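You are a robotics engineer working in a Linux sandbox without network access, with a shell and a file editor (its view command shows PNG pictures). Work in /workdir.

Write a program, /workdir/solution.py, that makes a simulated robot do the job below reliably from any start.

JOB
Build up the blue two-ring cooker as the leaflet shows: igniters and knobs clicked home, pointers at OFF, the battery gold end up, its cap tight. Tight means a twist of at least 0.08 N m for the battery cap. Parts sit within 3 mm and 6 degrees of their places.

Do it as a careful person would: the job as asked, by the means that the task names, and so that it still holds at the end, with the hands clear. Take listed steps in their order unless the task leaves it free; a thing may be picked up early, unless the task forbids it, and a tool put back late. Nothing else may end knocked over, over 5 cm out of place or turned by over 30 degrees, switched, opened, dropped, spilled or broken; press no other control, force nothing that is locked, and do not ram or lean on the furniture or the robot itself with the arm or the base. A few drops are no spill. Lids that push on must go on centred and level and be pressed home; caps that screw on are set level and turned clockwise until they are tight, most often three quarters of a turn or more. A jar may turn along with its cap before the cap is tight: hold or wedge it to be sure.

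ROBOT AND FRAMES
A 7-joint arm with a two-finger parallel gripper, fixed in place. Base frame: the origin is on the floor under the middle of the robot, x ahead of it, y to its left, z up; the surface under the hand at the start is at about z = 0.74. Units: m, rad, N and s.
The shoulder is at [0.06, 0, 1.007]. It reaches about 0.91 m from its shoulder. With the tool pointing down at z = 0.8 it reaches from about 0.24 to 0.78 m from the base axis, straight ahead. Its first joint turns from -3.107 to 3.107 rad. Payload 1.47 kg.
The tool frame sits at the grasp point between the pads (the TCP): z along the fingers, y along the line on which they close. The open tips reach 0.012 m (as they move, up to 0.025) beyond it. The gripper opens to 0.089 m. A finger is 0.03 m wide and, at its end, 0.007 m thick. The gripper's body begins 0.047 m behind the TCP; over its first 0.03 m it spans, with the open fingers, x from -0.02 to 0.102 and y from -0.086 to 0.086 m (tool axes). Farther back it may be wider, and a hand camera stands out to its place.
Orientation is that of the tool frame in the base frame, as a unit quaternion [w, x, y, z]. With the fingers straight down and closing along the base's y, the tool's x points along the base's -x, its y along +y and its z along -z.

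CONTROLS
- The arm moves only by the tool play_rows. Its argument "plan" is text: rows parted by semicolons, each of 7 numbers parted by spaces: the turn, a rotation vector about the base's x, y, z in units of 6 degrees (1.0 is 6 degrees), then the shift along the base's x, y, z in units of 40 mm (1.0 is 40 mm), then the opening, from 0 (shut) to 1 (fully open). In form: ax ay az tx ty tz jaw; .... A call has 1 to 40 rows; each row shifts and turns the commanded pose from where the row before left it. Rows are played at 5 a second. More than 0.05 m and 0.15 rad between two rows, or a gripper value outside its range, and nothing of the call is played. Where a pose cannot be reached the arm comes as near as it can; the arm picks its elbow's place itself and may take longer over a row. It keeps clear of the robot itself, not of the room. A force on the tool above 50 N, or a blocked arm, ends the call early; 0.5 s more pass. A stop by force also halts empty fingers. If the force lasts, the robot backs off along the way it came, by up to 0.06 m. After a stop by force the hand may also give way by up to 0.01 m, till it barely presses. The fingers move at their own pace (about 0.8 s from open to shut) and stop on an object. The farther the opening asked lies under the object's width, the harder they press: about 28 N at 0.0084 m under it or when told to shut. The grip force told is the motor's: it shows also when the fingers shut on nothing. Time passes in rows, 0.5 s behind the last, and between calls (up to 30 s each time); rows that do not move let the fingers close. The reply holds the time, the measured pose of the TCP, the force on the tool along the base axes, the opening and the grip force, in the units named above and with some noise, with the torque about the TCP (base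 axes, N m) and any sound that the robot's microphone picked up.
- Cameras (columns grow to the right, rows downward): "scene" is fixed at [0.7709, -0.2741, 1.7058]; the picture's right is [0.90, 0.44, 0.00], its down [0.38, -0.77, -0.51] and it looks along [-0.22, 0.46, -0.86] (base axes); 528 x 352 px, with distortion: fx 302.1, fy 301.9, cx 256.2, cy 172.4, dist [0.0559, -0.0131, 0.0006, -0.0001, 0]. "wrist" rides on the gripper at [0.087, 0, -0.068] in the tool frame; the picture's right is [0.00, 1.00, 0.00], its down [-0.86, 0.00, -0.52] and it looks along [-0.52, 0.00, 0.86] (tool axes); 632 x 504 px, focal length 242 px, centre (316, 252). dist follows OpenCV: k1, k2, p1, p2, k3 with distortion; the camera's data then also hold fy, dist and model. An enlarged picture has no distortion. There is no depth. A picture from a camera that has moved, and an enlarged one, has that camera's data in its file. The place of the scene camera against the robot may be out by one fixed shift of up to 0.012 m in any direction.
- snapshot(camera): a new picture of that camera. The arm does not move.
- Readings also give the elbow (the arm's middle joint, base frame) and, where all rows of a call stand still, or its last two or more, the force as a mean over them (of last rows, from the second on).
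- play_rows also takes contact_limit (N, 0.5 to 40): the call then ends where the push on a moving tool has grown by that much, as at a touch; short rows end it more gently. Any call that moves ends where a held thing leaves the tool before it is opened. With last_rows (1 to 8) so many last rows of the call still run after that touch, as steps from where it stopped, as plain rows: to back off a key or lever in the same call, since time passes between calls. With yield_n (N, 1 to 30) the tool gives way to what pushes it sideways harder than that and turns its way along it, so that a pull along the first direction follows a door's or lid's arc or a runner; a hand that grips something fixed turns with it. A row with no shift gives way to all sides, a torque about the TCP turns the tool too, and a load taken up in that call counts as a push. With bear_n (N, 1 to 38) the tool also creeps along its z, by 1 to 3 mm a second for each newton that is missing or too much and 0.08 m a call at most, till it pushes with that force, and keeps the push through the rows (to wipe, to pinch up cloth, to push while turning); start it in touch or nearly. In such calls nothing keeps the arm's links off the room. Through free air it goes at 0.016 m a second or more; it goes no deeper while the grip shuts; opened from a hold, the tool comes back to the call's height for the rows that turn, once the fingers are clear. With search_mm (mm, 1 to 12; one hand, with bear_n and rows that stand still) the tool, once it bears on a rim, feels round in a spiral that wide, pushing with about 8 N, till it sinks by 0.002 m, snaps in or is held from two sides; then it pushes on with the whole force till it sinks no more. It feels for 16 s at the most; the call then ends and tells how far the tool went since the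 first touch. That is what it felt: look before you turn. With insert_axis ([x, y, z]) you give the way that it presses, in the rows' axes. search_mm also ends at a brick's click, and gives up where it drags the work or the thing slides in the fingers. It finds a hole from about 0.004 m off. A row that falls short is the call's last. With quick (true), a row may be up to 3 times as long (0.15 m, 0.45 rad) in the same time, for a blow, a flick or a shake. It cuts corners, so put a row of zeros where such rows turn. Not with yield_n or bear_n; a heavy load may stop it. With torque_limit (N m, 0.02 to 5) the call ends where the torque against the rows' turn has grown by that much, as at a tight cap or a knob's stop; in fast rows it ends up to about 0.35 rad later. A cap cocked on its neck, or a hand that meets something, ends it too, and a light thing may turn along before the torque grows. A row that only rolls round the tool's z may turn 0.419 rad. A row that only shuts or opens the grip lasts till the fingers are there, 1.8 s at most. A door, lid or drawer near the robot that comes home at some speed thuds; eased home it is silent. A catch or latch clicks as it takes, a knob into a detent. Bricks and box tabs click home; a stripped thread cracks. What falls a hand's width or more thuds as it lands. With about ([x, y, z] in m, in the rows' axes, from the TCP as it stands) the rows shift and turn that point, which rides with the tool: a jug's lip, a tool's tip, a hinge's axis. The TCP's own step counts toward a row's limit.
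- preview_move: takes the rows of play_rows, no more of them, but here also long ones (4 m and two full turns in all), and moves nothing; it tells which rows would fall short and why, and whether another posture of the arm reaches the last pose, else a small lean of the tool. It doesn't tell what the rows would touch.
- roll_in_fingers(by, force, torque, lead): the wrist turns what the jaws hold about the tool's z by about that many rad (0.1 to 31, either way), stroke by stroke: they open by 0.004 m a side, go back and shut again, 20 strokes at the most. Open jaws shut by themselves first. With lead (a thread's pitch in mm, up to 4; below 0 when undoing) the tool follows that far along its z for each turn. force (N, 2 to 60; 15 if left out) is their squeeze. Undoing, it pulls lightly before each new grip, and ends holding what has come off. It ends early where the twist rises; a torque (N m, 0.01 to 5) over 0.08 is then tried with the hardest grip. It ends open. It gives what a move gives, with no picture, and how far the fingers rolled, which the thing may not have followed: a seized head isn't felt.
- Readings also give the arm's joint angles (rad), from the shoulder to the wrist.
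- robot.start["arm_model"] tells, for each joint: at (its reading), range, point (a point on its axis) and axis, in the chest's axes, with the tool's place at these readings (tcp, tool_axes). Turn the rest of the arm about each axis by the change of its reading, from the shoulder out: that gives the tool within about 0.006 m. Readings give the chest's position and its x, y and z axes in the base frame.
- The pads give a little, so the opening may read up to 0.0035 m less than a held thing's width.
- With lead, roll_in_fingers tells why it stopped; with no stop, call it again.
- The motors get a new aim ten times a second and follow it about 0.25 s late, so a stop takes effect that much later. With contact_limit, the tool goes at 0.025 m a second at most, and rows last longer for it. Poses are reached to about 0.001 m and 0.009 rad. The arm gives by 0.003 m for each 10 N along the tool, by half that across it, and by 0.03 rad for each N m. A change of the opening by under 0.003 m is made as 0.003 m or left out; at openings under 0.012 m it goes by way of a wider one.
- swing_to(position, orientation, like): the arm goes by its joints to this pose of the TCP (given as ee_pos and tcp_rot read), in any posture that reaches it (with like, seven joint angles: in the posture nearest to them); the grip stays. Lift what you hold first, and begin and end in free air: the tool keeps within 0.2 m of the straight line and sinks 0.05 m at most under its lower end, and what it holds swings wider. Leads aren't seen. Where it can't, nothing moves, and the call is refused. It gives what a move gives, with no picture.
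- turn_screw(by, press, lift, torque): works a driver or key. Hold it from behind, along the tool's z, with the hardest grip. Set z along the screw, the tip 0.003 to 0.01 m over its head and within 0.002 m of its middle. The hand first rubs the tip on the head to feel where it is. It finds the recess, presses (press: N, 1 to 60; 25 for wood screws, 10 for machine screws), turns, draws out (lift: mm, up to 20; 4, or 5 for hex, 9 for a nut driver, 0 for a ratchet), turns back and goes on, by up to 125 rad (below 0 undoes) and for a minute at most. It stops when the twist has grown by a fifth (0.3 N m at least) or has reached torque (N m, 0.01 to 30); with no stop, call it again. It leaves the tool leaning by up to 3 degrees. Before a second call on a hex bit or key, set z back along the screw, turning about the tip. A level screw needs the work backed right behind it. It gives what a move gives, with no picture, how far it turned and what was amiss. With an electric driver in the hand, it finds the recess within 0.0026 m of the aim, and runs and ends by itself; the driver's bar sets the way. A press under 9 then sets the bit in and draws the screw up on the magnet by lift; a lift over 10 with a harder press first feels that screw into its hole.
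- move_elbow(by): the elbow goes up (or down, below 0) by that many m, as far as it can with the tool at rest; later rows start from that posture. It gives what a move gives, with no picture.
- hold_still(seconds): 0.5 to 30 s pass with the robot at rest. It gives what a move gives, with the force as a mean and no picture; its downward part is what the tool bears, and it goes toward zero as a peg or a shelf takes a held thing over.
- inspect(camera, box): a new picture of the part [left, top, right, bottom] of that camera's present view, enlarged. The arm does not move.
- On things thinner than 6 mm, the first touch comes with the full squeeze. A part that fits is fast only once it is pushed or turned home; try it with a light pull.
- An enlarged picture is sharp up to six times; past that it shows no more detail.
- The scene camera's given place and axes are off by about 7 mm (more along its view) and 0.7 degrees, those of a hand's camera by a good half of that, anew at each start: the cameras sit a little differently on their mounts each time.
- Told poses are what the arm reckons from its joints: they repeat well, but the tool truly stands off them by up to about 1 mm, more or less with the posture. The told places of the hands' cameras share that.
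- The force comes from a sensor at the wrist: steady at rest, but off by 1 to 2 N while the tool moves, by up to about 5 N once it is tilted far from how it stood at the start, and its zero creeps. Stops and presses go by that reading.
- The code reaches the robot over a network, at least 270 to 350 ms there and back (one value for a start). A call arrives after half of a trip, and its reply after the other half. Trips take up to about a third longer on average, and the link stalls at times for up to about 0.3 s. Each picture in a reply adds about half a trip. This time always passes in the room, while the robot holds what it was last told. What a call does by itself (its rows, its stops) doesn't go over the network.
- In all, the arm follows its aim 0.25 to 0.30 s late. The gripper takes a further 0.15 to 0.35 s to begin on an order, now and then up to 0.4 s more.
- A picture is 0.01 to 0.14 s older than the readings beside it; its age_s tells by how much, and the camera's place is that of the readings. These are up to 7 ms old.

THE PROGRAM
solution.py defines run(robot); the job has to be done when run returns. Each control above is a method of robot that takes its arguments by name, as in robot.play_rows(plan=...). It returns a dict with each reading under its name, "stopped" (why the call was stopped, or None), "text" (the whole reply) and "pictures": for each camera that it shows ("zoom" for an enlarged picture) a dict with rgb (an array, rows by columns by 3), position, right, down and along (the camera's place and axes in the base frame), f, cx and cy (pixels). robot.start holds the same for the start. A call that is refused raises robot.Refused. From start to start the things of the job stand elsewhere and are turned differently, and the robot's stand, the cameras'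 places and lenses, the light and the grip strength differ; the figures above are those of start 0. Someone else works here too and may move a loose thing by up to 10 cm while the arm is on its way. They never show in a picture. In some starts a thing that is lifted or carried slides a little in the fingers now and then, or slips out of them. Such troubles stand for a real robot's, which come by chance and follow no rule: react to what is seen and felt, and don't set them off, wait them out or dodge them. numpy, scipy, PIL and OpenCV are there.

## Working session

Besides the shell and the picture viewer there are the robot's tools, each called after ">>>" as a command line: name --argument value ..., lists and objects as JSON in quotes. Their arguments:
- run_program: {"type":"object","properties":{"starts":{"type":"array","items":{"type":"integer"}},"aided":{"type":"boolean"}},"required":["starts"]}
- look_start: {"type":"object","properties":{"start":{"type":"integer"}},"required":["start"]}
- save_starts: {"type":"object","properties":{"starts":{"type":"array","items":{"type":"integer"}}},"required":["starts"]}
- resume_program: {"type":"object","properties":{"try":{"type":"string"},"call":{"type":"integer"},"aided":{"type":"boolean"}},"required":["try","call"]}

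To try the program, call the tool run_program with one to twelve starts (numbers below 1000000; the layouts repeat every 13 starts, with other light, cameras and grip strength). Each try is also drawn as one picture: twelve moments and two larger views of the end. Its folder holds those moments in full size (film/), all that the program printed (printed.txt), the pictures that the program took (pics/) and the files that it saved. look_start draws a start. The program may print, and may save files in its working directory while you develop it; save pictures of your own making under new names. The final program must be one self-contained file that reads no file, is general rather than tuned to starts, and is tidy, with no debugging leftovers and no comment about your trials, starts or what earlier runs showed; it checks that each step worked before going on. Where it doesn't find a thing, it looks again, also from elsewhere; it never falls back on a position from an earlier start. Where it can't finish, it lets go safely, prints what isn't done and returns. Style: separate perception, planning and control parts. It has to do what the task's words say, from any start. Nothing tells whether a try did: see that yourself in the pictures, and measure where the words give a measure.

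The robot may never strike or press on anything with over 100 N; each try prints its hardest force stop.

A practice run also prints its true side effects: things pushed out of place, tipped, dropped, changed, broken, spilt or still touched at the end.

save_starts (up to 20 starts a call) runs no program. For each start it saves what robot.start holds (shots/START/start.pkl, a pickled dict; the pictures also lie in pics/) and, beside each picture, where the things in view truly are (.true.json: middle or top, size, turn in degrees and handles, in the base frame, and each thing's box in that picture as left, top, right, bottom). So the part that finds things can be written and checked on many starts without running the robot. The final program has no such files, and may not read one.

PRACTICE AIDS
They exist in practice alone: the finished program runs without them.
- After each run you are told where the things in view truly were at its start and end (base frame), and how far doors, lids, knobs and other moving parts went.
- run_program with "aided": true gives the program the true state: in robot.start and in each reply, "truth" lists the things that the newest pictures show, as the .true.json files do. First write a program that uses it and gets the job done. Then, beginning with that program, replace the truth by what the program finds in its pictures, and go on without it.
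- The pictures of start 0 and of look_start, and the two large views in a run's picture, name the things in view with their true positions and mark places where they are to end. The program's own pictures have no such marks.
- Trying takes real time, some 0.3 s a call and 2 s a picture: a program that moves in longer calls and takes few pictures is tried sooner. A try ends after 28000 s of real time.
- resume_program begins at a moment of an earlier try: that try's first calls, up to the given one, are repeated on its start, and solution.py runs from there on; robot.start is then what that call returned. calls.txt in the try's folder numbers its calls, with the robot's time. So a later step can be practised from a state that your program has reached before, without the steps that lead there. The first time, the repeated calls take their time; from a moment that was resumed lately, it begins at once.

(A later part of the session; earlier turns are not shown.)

View /workdir/dev/scenes.png

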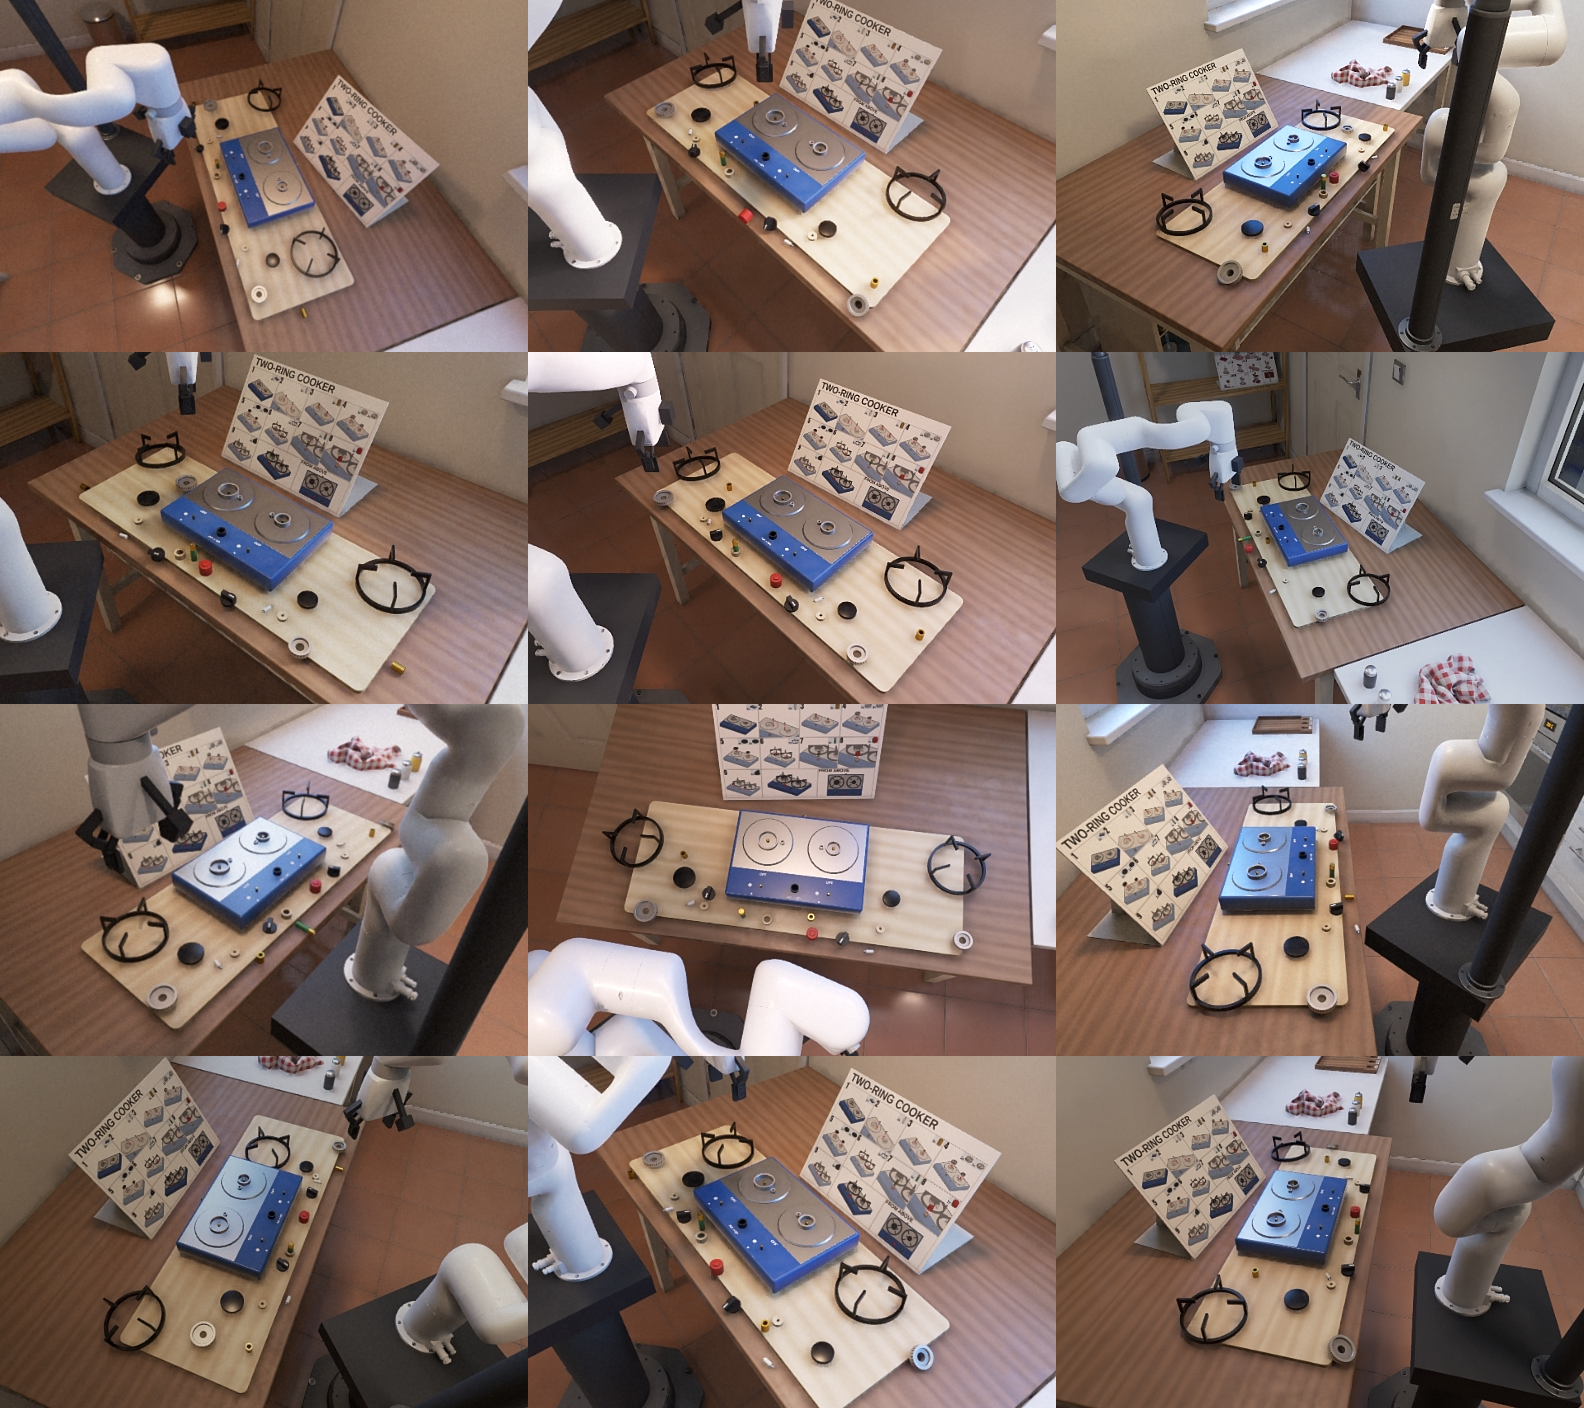

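View /workdir/dev/wrists.png

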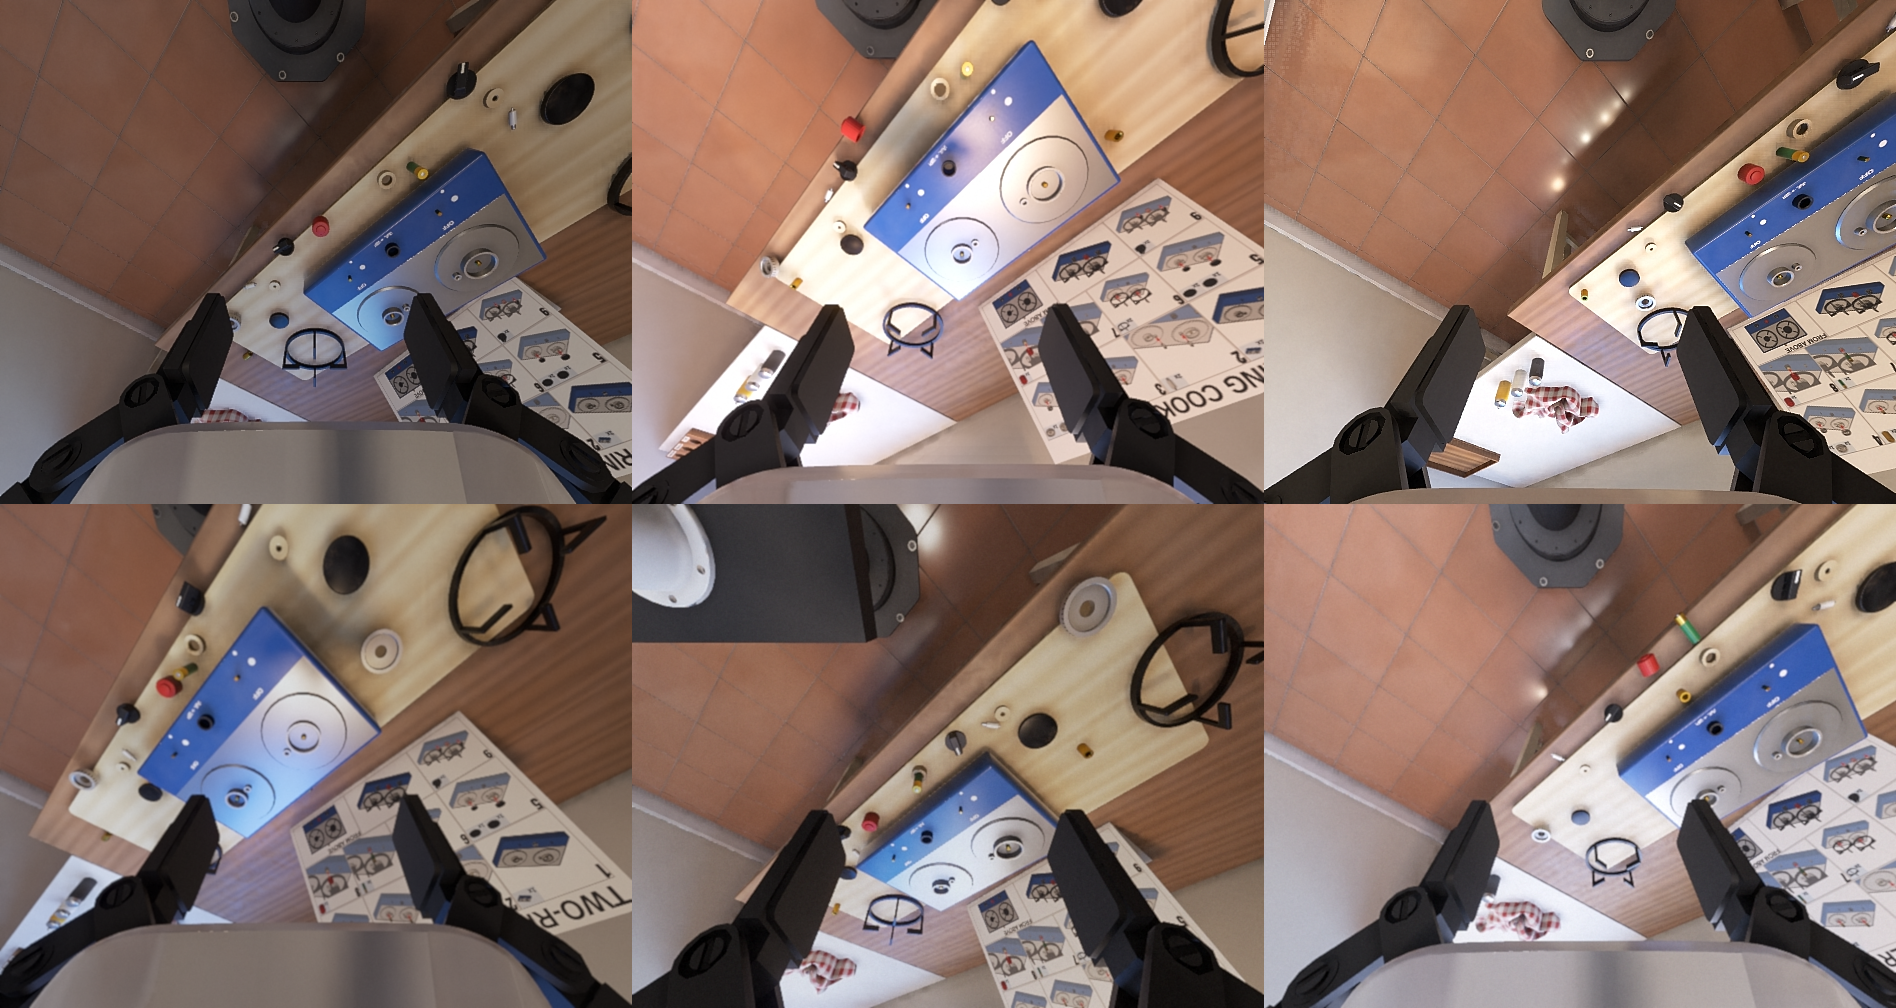

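```bash
cd /workdir; cat > solution.py <<'EOF'
def run(robot):
    r = robot.inspect(camera="scene", box=[250, 0, 420, 165])
    print(r["text"]); print({k:(v.shape if hasattr(v,'shape') else v) for k,v in r["pictures"]["zoom"].items()})
    r = robot.inspect(camera="scene", box=[260, 10, 340, 90])
    r = robot.inspect(camera="scene", box=[330, 30, 415, 115])
    r = robot.inspect(camera="scene", box=[250, 60, 335, 140])
    r = robot.inspect(camera="scene", box=[310, 80, 395, 165])
    print(r["text"])
EOF
```

```text
(no output)
```

>>> run_program --starts '[1]'

```text
start 1: the program ran to its end; ended at 3 s after 5 calls; force stops 0; side effects: none; picture: runs/002_start1/film.png
truly, at the start (base frame, m): mixing tube middle [0.419, 0.469, 0.763], turned 104.0 degrees; large burner crown middle [0.146, 0.447, 0.761], turned -64.0 degrees; large burner cap middle [0.257, 0.426, 0.759], turned -45.0 degrees; round pan support middle [0.273, 0.625, 0.778], turned -108.0 degrees; mixing tube middle [0.701, -0.105, 0.763], turned 59.0 degrees; small burner crown middle [0.663, -0.149, 0.755], turned 36.0 degrees; small burner cap middle [0.61, 0.031, 0.759], turned -9.0 degrees; round pan support middle [0.837, 0.132, 0.779], turned -96.0 degrees; igniter battery middle [0.342, 0.24, 0.777], turned -2.0 degrees; spark igniter middle [0.233, 0.362, 0.756], turned 2.0 degrees; control knob middle [0.256, 0.281, 0.763], turned -3.0 degrees; spark igniter middle [0.518, 0.001, 0.744], turned -35.0 degrees; control knob middle [0.47, 0.047, 0.759], turned 147.0 degrees; battery cap middle [0.41, 0.069, 0.754], turned 145.0 degrees; two-ring cooker body middle [0.52, 0.28, 0.786], turned -45.0 degrees; birch plywood board middle [0.499, 0.258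, 0.753], turned -45.0 degrees
truly, at the end (base frame, m): mixing tube middle [0.419, 0.469, 0.763], turned 104.0 degrees; large burner crown middle [0.146, 0.447, 0.761], turned -64.0 degrees; large burner cap middle [0.257, 0.426, 0.759], turned -45.0 degrees; round pan support middle [0.273, 0.625, 0.778], turned -108.0 degrees; mixing tube middle [0.701, -0.105, 0.763], turned 59.0 degrees; small burner crown middle [0.663, -0.149, 0.755], turned 36.0 degrees; small burner cap middle [0.61, 0.031, 0.759], turned -9.0 degrees; round pan support middle [0.837, 0.132, 0.779], turned -96.0 degrees; igniter battery middle [0.342, 0.24, 0.777], turned -2.0 degrees; spark igniter middle [0.233, 0.362, 0.756], turned 2.0 degrees; control knob middle [0.256, 0.281, 0.763], turned -3.0 degrees; spark igniter middle [0.518, 0.001, 0.744], turned -35.0 degrees; control knob middle [0.47, 0.047, 0.759], turned 147.0 degrees; battery cap middle [0.41, 0.069, 0.754], turned 145.0 degrees; two-ring cooker body middle [0.52, 0.28, 0.786], turned -45.0 degrees; birch plywood board middle [0.499, 0.258, 0.753], turned -45.0 degrees
2.17 times; it has an f, cx and cy of its own
{'position': (3,), 'right': (3,), 'down': (3,), 'along': (3,), 'f': 896.2, 'cx': 94.6, 'cy': 370.1, 'age_s': 0.12, 'rgb': (354, 528, 3)}
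4.18 times; it has an f, cx and cy of its own
```

```bash
cd /workdir; ls -R runs/002_start1 | head -50; cat runs/002_start1/calls.txt; python3 -c "
import cv2,glob,numpy as np
fs=sorted(glob.glob('runs/002_start1/pics/*zoom*.png'))
ims=[cv2.imread(f) for f in fs]
print([i.shape for i in ims])
cv2.imwrite('dev/a.png',cv2.resize(np.vstack([np.hstack(ims[1:3]),np.hstack(ims[3:5])]),None,fx=1.6,fy=1.6,interpolation=cv2.INTER_CUBIC))
"
```

```text
runs/002_start1:
calls.txt
film
film.png
pics
printed.txt
solution.py

runs/002_start1/film:
00_0s.png
01_0s.png
02_0s.png
03_0s.png
04_0s.png
05_0s.png
06_3s.png
07_3s.png
08_3s.png
09_3s.png
10_3s.png
11_3s.png

runs/002_start1/pics:
000_scene.json
000_scene.png
000_wrist.json
000_wrist.png
001_zoom.json
001_zoom.png
002_zoom.json
002_zoom.png
003_zoom.json
003_zoom.png
004_zoom.json
004_zoom.png
005_zoom.json
005_zoom.png
1 0.2 s inspect
2 0.9 s inspect
3 1.5 s inspect
4 2.1 s inspect
5 2.7 s inspect
[(354, 528, 3), (354, 528, 3), (354, 528, 3), (354, 528, 3), (354, 528, 3)]
```

View /workdir/dev/a.png

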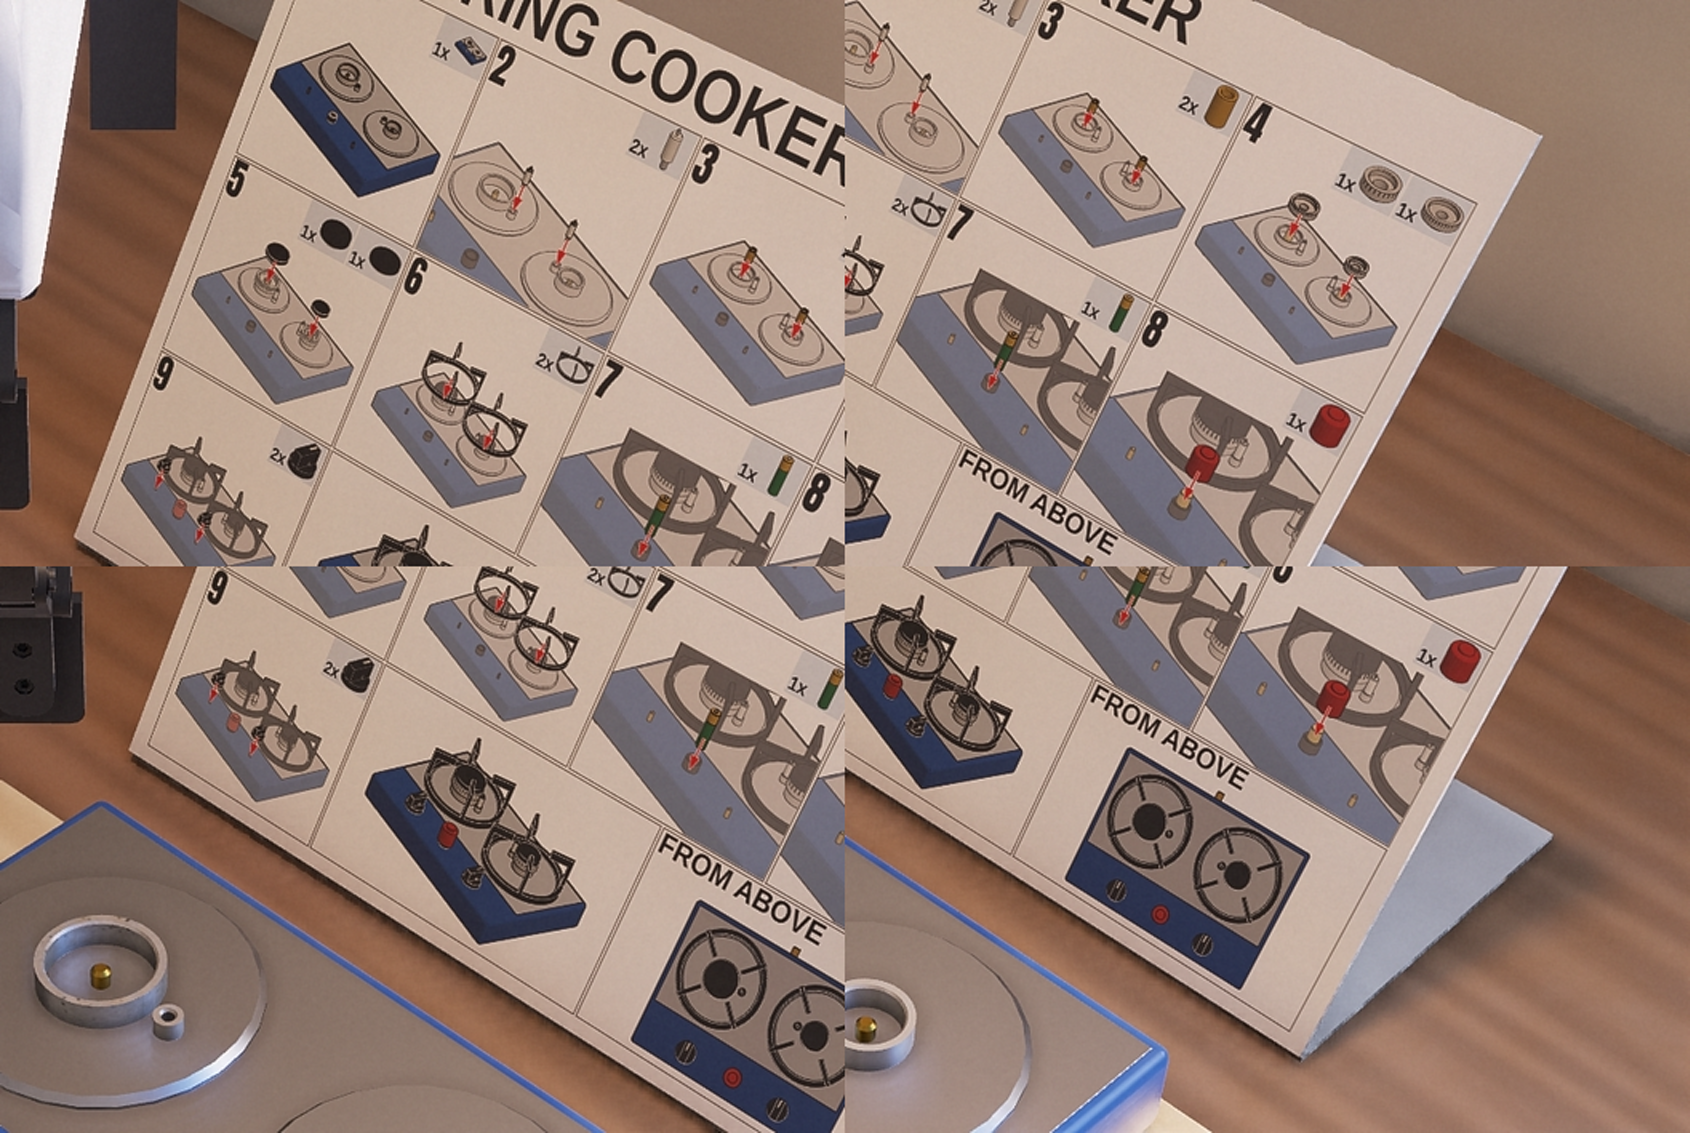

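```bash
cd /workdir; cat > dev/lib0.py <<'EOF'
import numpy as np, pickle, time
from scipy.spatial.transform import Rotation as Rot
np.set_printoptions(precision=4, suppress=True, linewidth=160)
def q2R(q): return Rot.from_quat([q[1],q[2],q[3],q[0]]).as_matrix()
def R2q(R):
    q=Rot.from_matrix(R).as_quat(); return [float(q[3]),float(q[0]),float(q[1]),float(q[2])]
def Rz(a): return Rot.from_rotvec([0,0,a]).as_matrix()
def Ry(a): return Rot.from_rotvec([0,a,0]).as_matrix()
def Rx(a): return Rot.from_rotvec([a,0,0]).as_matrix()
DOWN=np.diag([-1.,1,-1])
D=np.pi/180
def tool(yaw,pitch=0): return Rz(yaw)@Ry(-pitch)@DOWN   # pitch>0: fingers point outwards along heading
class A:
    def __init__(s,robot):
        s.r=robot; s.jaw=1.0; s.upd(robot.start); s.log=[]
        c=robot.start['pictures']['wrist']
        s.cp=s.R.T@(np.array(c['position'])-s.p); s.cR=s.R.T@np.array([c['right'],c['down'],c['along']]).T
    def upd(s,r):
        if 'ee_pos' in r:
            s.last=r; s.p=np.array(r['ee_pos']); s.R=q2R(r['tcp_rot'])
        return r
    def rows(s,p,R,jaw=None,step=0.04,ang=0.13,hold=0):
        if jaw is None: jaw=s.jaw
        d=np.array(p)-s.p; w=Rot.from_matrix(R@s.R.T).as_rotvec()
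        n=max(1,int(np.ceil(max(np.linalg.norm(d)/step,np.linalg.norm(w)/ang))))
        row=' '.join('%.5f'%v for v in [*(w/n/(6*D)),*(d/n/0.04),jaw])
        return [row]*n+['0 0 0 0 0 0 %.4f'%jaw]*hold
    def move(s,p,R=None,jaw=None,step=0.04,ang=0.13,hold=0,**k):
        if R is None: R=s.R
        rows=s.rows(p,R,jaw,step,ang,hold)
        if jaw is not None: s.jaw=jaw
        for i in range(0,len(rows),40):
            r=s.upd(s.r.play_rows(plan=';'.join(rows[i:i+40]),**k))
        return r
    def cam_pose(s,target,dist,R):
        look=R@s.cR[:,2]
        return np.array(target)-look*dist-R@s.cp
    def zoom(s,pt,size,tag=None):
        cR=s.R@s.cR; cp=s.p+s.R@s.cp
        x=cR.T@(np.array(pt)-cp); u=316+242.5*x[0]/x[2]; v=252+242.5*x[1]/x[2]; h=242.5*size/2/x[2]
        r=s.r.inspect(camera='wrist',box=[int(max(0,u-h)),int(max(0,v-h*.8)),int(min(632,u+h)),int(min(504,v+h*.8))])
        return r
EOF
cat > dev/e1.py <<'EOF'
def run(robot):
    a=A(robot)
    print(a.cp,a.cR)
    C=np.array([0.52,0.28,0.786]); ex=np.array([.7071,-.7071,0]); ey=np.array([.7071,.7071,0]); ez=np.array([0,0,1.])
    L=C+ey*0.22+ez*0.10
    R=tool(45*D,20*D)
    r=a.move(a.cam_pose(L,0.36,R),R); print(r['text']); print(r.keys(), r['pictures'].keys())
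    print(a.cam_pose(L,0.36,R))
    r=robot.snapshot(camera='wrist'); print(r['text'],r.keys())
    a.zoom(L,0.5)
    up=(ey*.5+ez*.87)
    for j in (1,0,-1):
        for i in (-1,0,1):
            a.zoom(L+ex*0.13*i+up*0.1*j,0.17)
    R=tool(45*D,-25*D)
    r=a.move(a.cam_pose(C+ez*0.02,0.3,R),R); print(r['text'])
    a.zoom(C+ez*.02,0.42)
    for x,y in [(-.08,.02),(.08,.02),(-.09,-.08),(0,-.08),(.09,-.08)]:
        a.zoom(C+ez*.02+ex*x+ey*y,0.14)
EOF
cat dev/lib0.py dev/e1.py > solution.py
```

```text
(no output)
```

>>> run_program --starts '[1]' --aided true

```text
start 1: the program ran to its end; ended at 17 s after 19 calls; force stops 0; side effects: none; picture: runs/003_start1/film.png
truly, at the start (base frame, m): mixing tube middle [0.419, 0.469, 0.763], turned 104.0 degrees; large burner crown middle [0.146, 0.447, 0.761], turned -64.0 degrees; large burner cap middle [0.257, 0.426, 0.759], turned -45.0 degrees; round pan support middle [0.273, 0.625, 0.778], turned -108.0 degrees; mixing tube middle [0.701, -0.105, 0.763], turned 59.0 degrees; small burner crown middle [0.663, -0.149, 0.755], turned 36.0 degrees; small burner cap middle [0.61, 0.031, 0.759], turned -9.0 degrees; round pan support middle [0.837, 0.132, 0.779], turned -96.0 degrees; igniter battery middle [0.342, 0.24, 0.777], turned -2.0 degrees; spark igniter middle [0.233, 0.362, 0.756], turned 2.0 degrees; control knob middle [0.256, 0.281, 0.763], turned -3.0 degrees; spark igniter middle [0.518, 0.001, 0.744], turned -35.0 degrees; control knob middle [0.47, 0.047, 0.759], turned 147.0 degrees; battery cap middle [0.41, 0.069, 0.754], turned 145.0 degrees; two-ring cooker body middle [0.52, 0.28, 0.786], turned -45.0 degrees; birch plywood board middle [0.499, 0.258,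 0.753], turned -45.0 degrees
truly, at the end (base frame, m): mixing tube middle [0.419, 0.469, 0.763], turned 104.0 degrees; large burner crown middle [0.146, 0.447, 0.761], turned -64.0 degrees; large burner cap middle [0.257, 0.426, 0.759], turned -45.0 degrees; round pan support middle [0.273, 0.625, 0.778], turned -108.0 degrees; mixing tube middle [0.701, -0.105, 0.763], turned 59.0 degrees; small burner crown middle [0.663, -0.149, 0.755], turned 36.0 degrees; small burner cap middle [0.61, 0.031, 0.759], turned -9.0 degrees; round pan support middle [0.837, 0.132, 0.779], turned -96.0 degrees; igniter battery middle [0.342, 0.24, 0.777], turned -2.0 degrees; spark igniter middle [0.233, 0.362, 0.756], turned 2.0 degrees; control knob middle [0.256, 0.281, 0.763], turned -3.0 degrees; spark igniter middle [0.518, 0.001, 0.744], turned -35.0 degrees; control knob middle [0.47, 0.047, 0.759], turned 147.0 degrees; battery cap middle [0.41, 0.069, 0.754], turned 145.0 degrees; two-ring cooker body middle [0.52, 0.28, 0.786], turned -45.0 degrees; birch plywood board middle [0.499, 0.258, 0.753], turned -45.0 degrees
[ 0.0859  0.     -0.0679] [[ 0.0006 -0.8555 -0.5178]
 [ 1.      0.0005  0.0003]
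 [ 0.0001 -0.5178  0.8555]]
clock: 4.1
ee_pos: [0.5506, 0.3108, 1.0771]
tcp_rot: [0.16, -0.375, 0.91, 0.068]
ft_force: [0.2, 0.1, 0.2]
ft_torque: [-0.01, 0.04, 0.01]
finger_gap: 0.0888
grasp_force: 0.1
joint angles: [2.503, -0.935, -1.326, 1.667, -1.033, 1.382, -2.765]
elbow: [0.274, -0.095, 1.1911]
joints allow a turn about the tool's z of: [6.283, -0.349]
chest position: [0.0001, -0.0, 1.0069]
chest axes: [[1.0, 0.0, 0.0], [0.0, 1.0, 0.0], [0.0, 0.0, 1.0]]
dict_keys(['stopped', 'text', 'clock', 'ee_pos', 'tcp_rot', 'ft_force', 'ft_torque', 'finger_gap', 'grasp_force', 'joint angles', 'elbow', "joints allow a turn about the tool's z of", 'chest position', 'chest axes', 'truth', 'pictures']) dict_keys([])
[0.5508 0.3106 1.0772]
taken dict_keys(['stopped', 'text', 'taken', 'truth', 'pictures'])
clock: 13.0
ee_pos: [0.5367, 0.2968, 1.0256]
tcp_rot: [-0.104, -0.38, 0.918, -0.045]
ft_force: [-0.1, 0.2, 0.0]
ft_torque: [-0.03, -0.02, 0.01]
finger_gap: 0.0888
grasp_force: 0.0
joint angles: [3.061, -0.967, -1.669, 1.052, -0.942, 2.005, -2.906]
elbow: [0.308, 0.033, 1.169]
out of reach, approached as far as the arm can: row 6 (row 6: joint 1 at its end (1 is at the shoulder); short by 0.009 m and 0.105 rad)
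joints allow a turn about the tool's z of: [5.934, -0.175]
chest position: [0.0001, -0.0, 1.0069]
chest axes: [[1.0, 0.0001, 0.0], [-0.0001, 1.0, 0.0], [0.0, 0.0, 1.0]]
```

```bash
cd /workdir; cat > dev/mont.py <<'EOF'
import sys,cv2,glob,numpy as np
def mont(ims,c,out,scale=1,labels=None):
    h=max(i.shape[0] for i in ims); w=max(i.shape[1] for i in ims)
    l=[cv2.copyMakeBorder(i,0,h-i.shape[0],0,w-i.shape[1],cv2.BORDER_CONSTANT) for i in ims]
    if scale!=1: l=[cv2.resize(i,None,fx=scale,fy=scale,interpolation=cv2.INTER_AREA if scale<1 else cv2.INTER_CUBIC) for i in l]
    if labels:
        for i,t in zip(l,labels): cv2.putText(i,str(t),(3,14),0,.5,(0,0,0),3); cv2.putText(i,str(t),(3,14),0,.5,(0,255,255),1)
    while len(l)%c: l.append(np.zeros_like(l[0]))
    cv2.imwrite(out,np.vstack([np.hstack(l[i:i+c]) for i in range(0,len(l),c)]))
if __name__=='__main__':
    d=sys.argv[1]; idx=sys.argv[2]; c=int(sys.argv[3]); sc=float(sys.argv[4]) if len(sys.argv)>4 else 1
    ids=[]
    for t in idx.split(','):
        if '-' in t: a,b=t.split('-'); ids+=range(int(a),int(b)+1)
        else: ids.append(int(t))
    d=glob.glob(f'runs/{d}*')[0]
    fs=[f for i in ids for f in sorted(glob.glob(f'{d}/pics/{i:03d}_*.png'))]
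    mont([cv2.imread(f) for f in fs],c,'dev/a.png',sc,[f.split('/')[-1][:-4] for f in fs])
EOF
ls runs/003_start1/pics | grep png | tr '\n' ' '; python3 dev/mont.py 003 3-11 3 0.95
```

```text
000_scene.png 000_wrist.png 002_wrist.png 003_zoom.png 005_zoom.png 006_zoom.png 007_zoom.png 008_zoom.png 009_zoom.png 010_zoom.png 011_zoom.png 012_zoom.png 013_zoom.png 016_zoom.png 017_zoom.png 018_zoom.png 019_zoom.png 020_zoom.png 022_zoom.png 
```

View /workdir/dev/a.png

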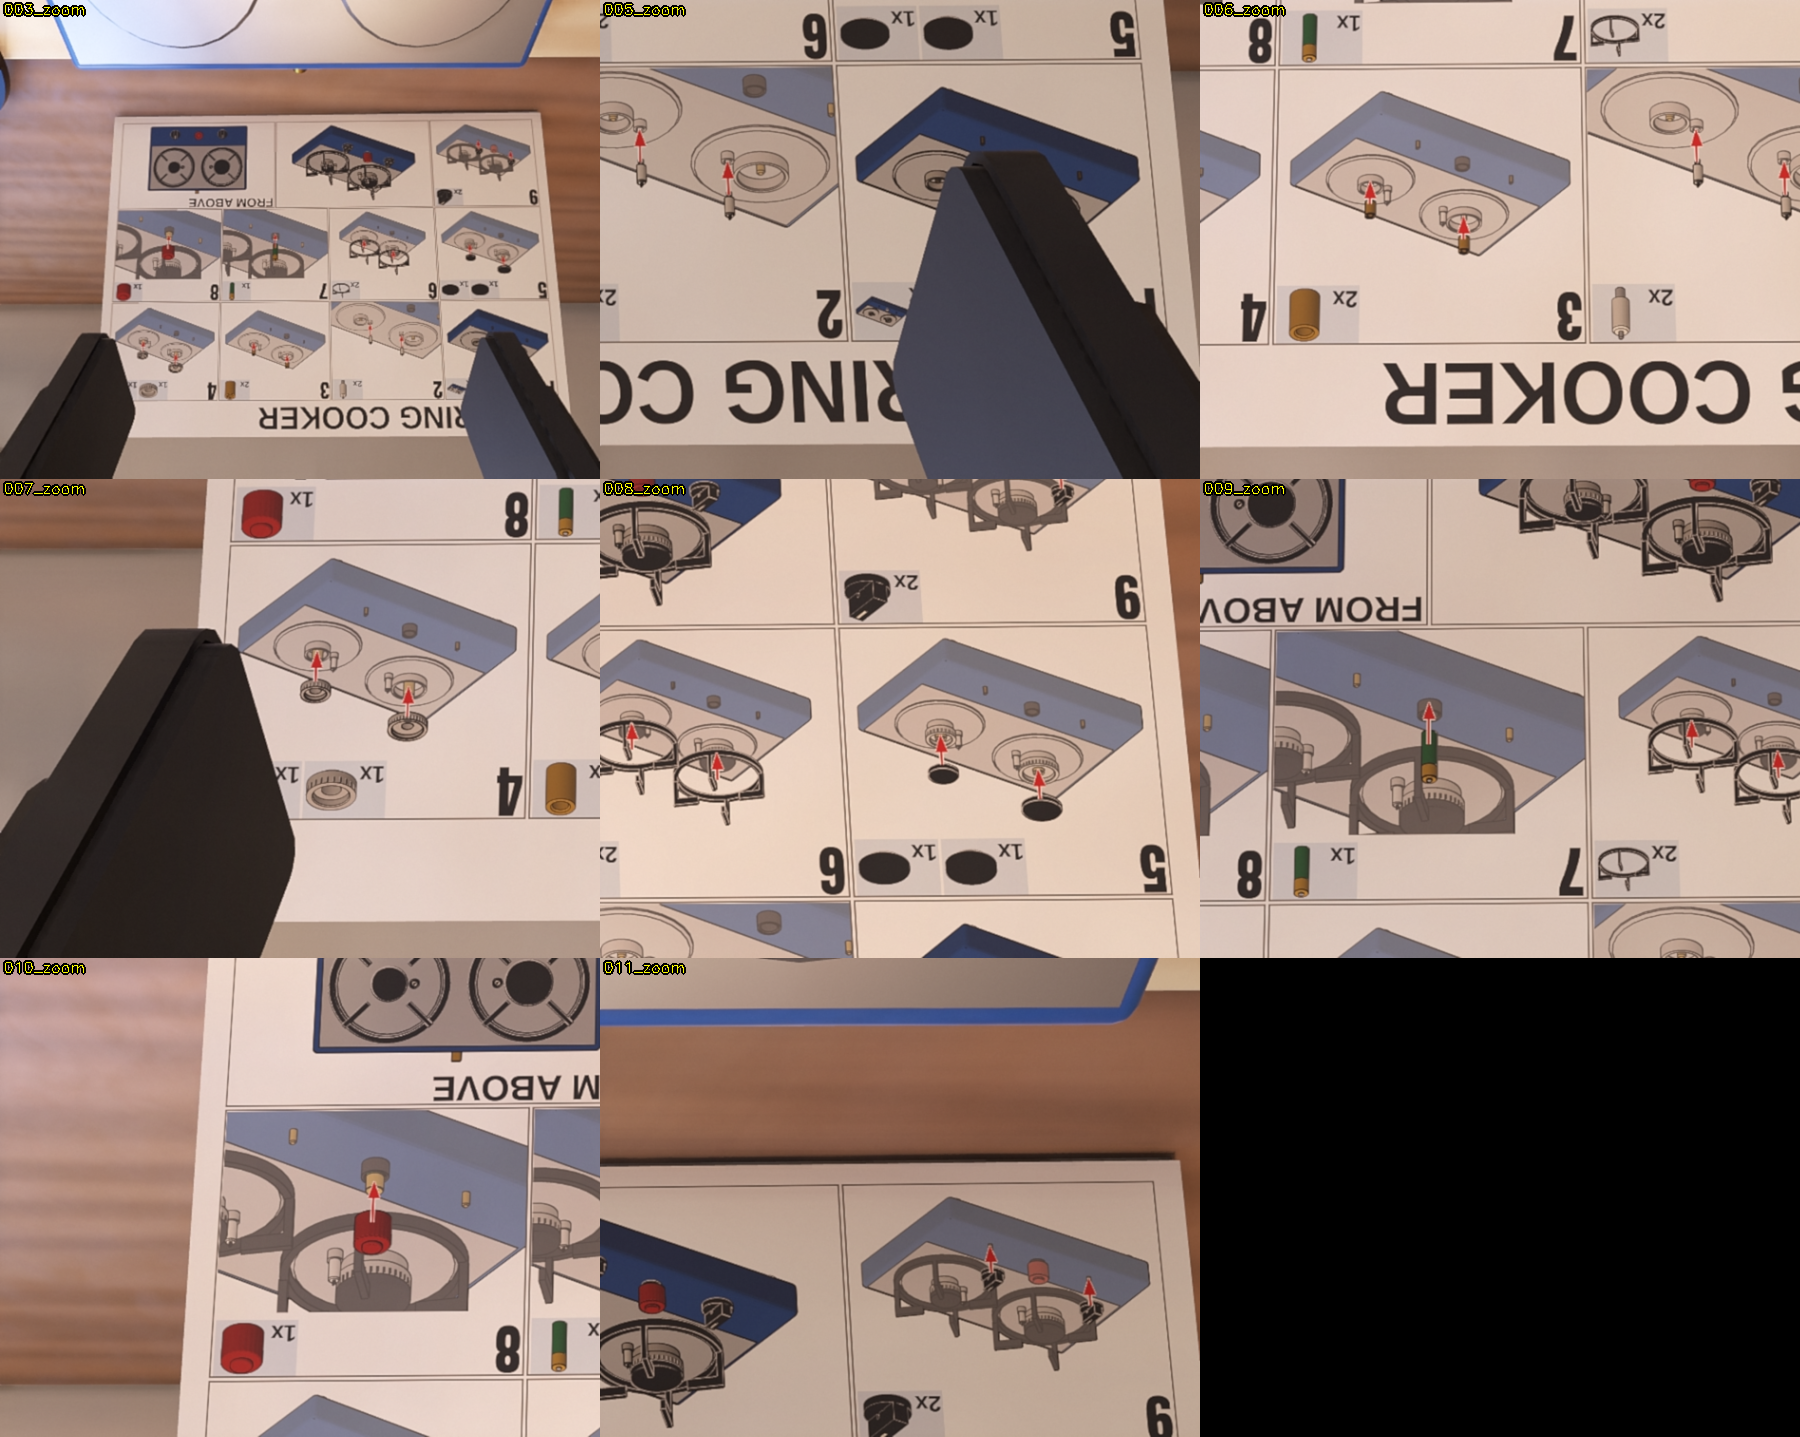

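```bash
cd /workdir; python3 dev/mont.py 003 13-22 3 0.95; cat runs/003_start1/pics/017_zoom.json; cat runs/003_start1/calls.txt | head -30
```

```text
{"position": [0.4883, 0.248, 1.1116], "right": [-0.7079, 0.7063, -0.0046], "down": [0.6698, 0.6734, 0.3129], "along": [0.224, 0.2184, -0.9498], "f": 1388.9, "cx": -42.0, "cy": 406.6, "age_s": 0.11}1 4.1 s play_rows
2 4.5 s snapshot
3 5.2 s inspect
4 5.9 s inspect
5 6.4 s inspect
6 7.2 s inspect
7 7.8 s inspect
8 8.3 s inspect
9 8.9 s inspect
10 9.5 s inspect
11 10.1 s inspect
12 10.7 s inspect
13 13.0 s play_rows
14 13.4 s inspect
15 14.0 s inspect
16 14.6 s inspect
17 15.1 s inspect
18 15.8 s inspect
19 16.3 s inspect
```

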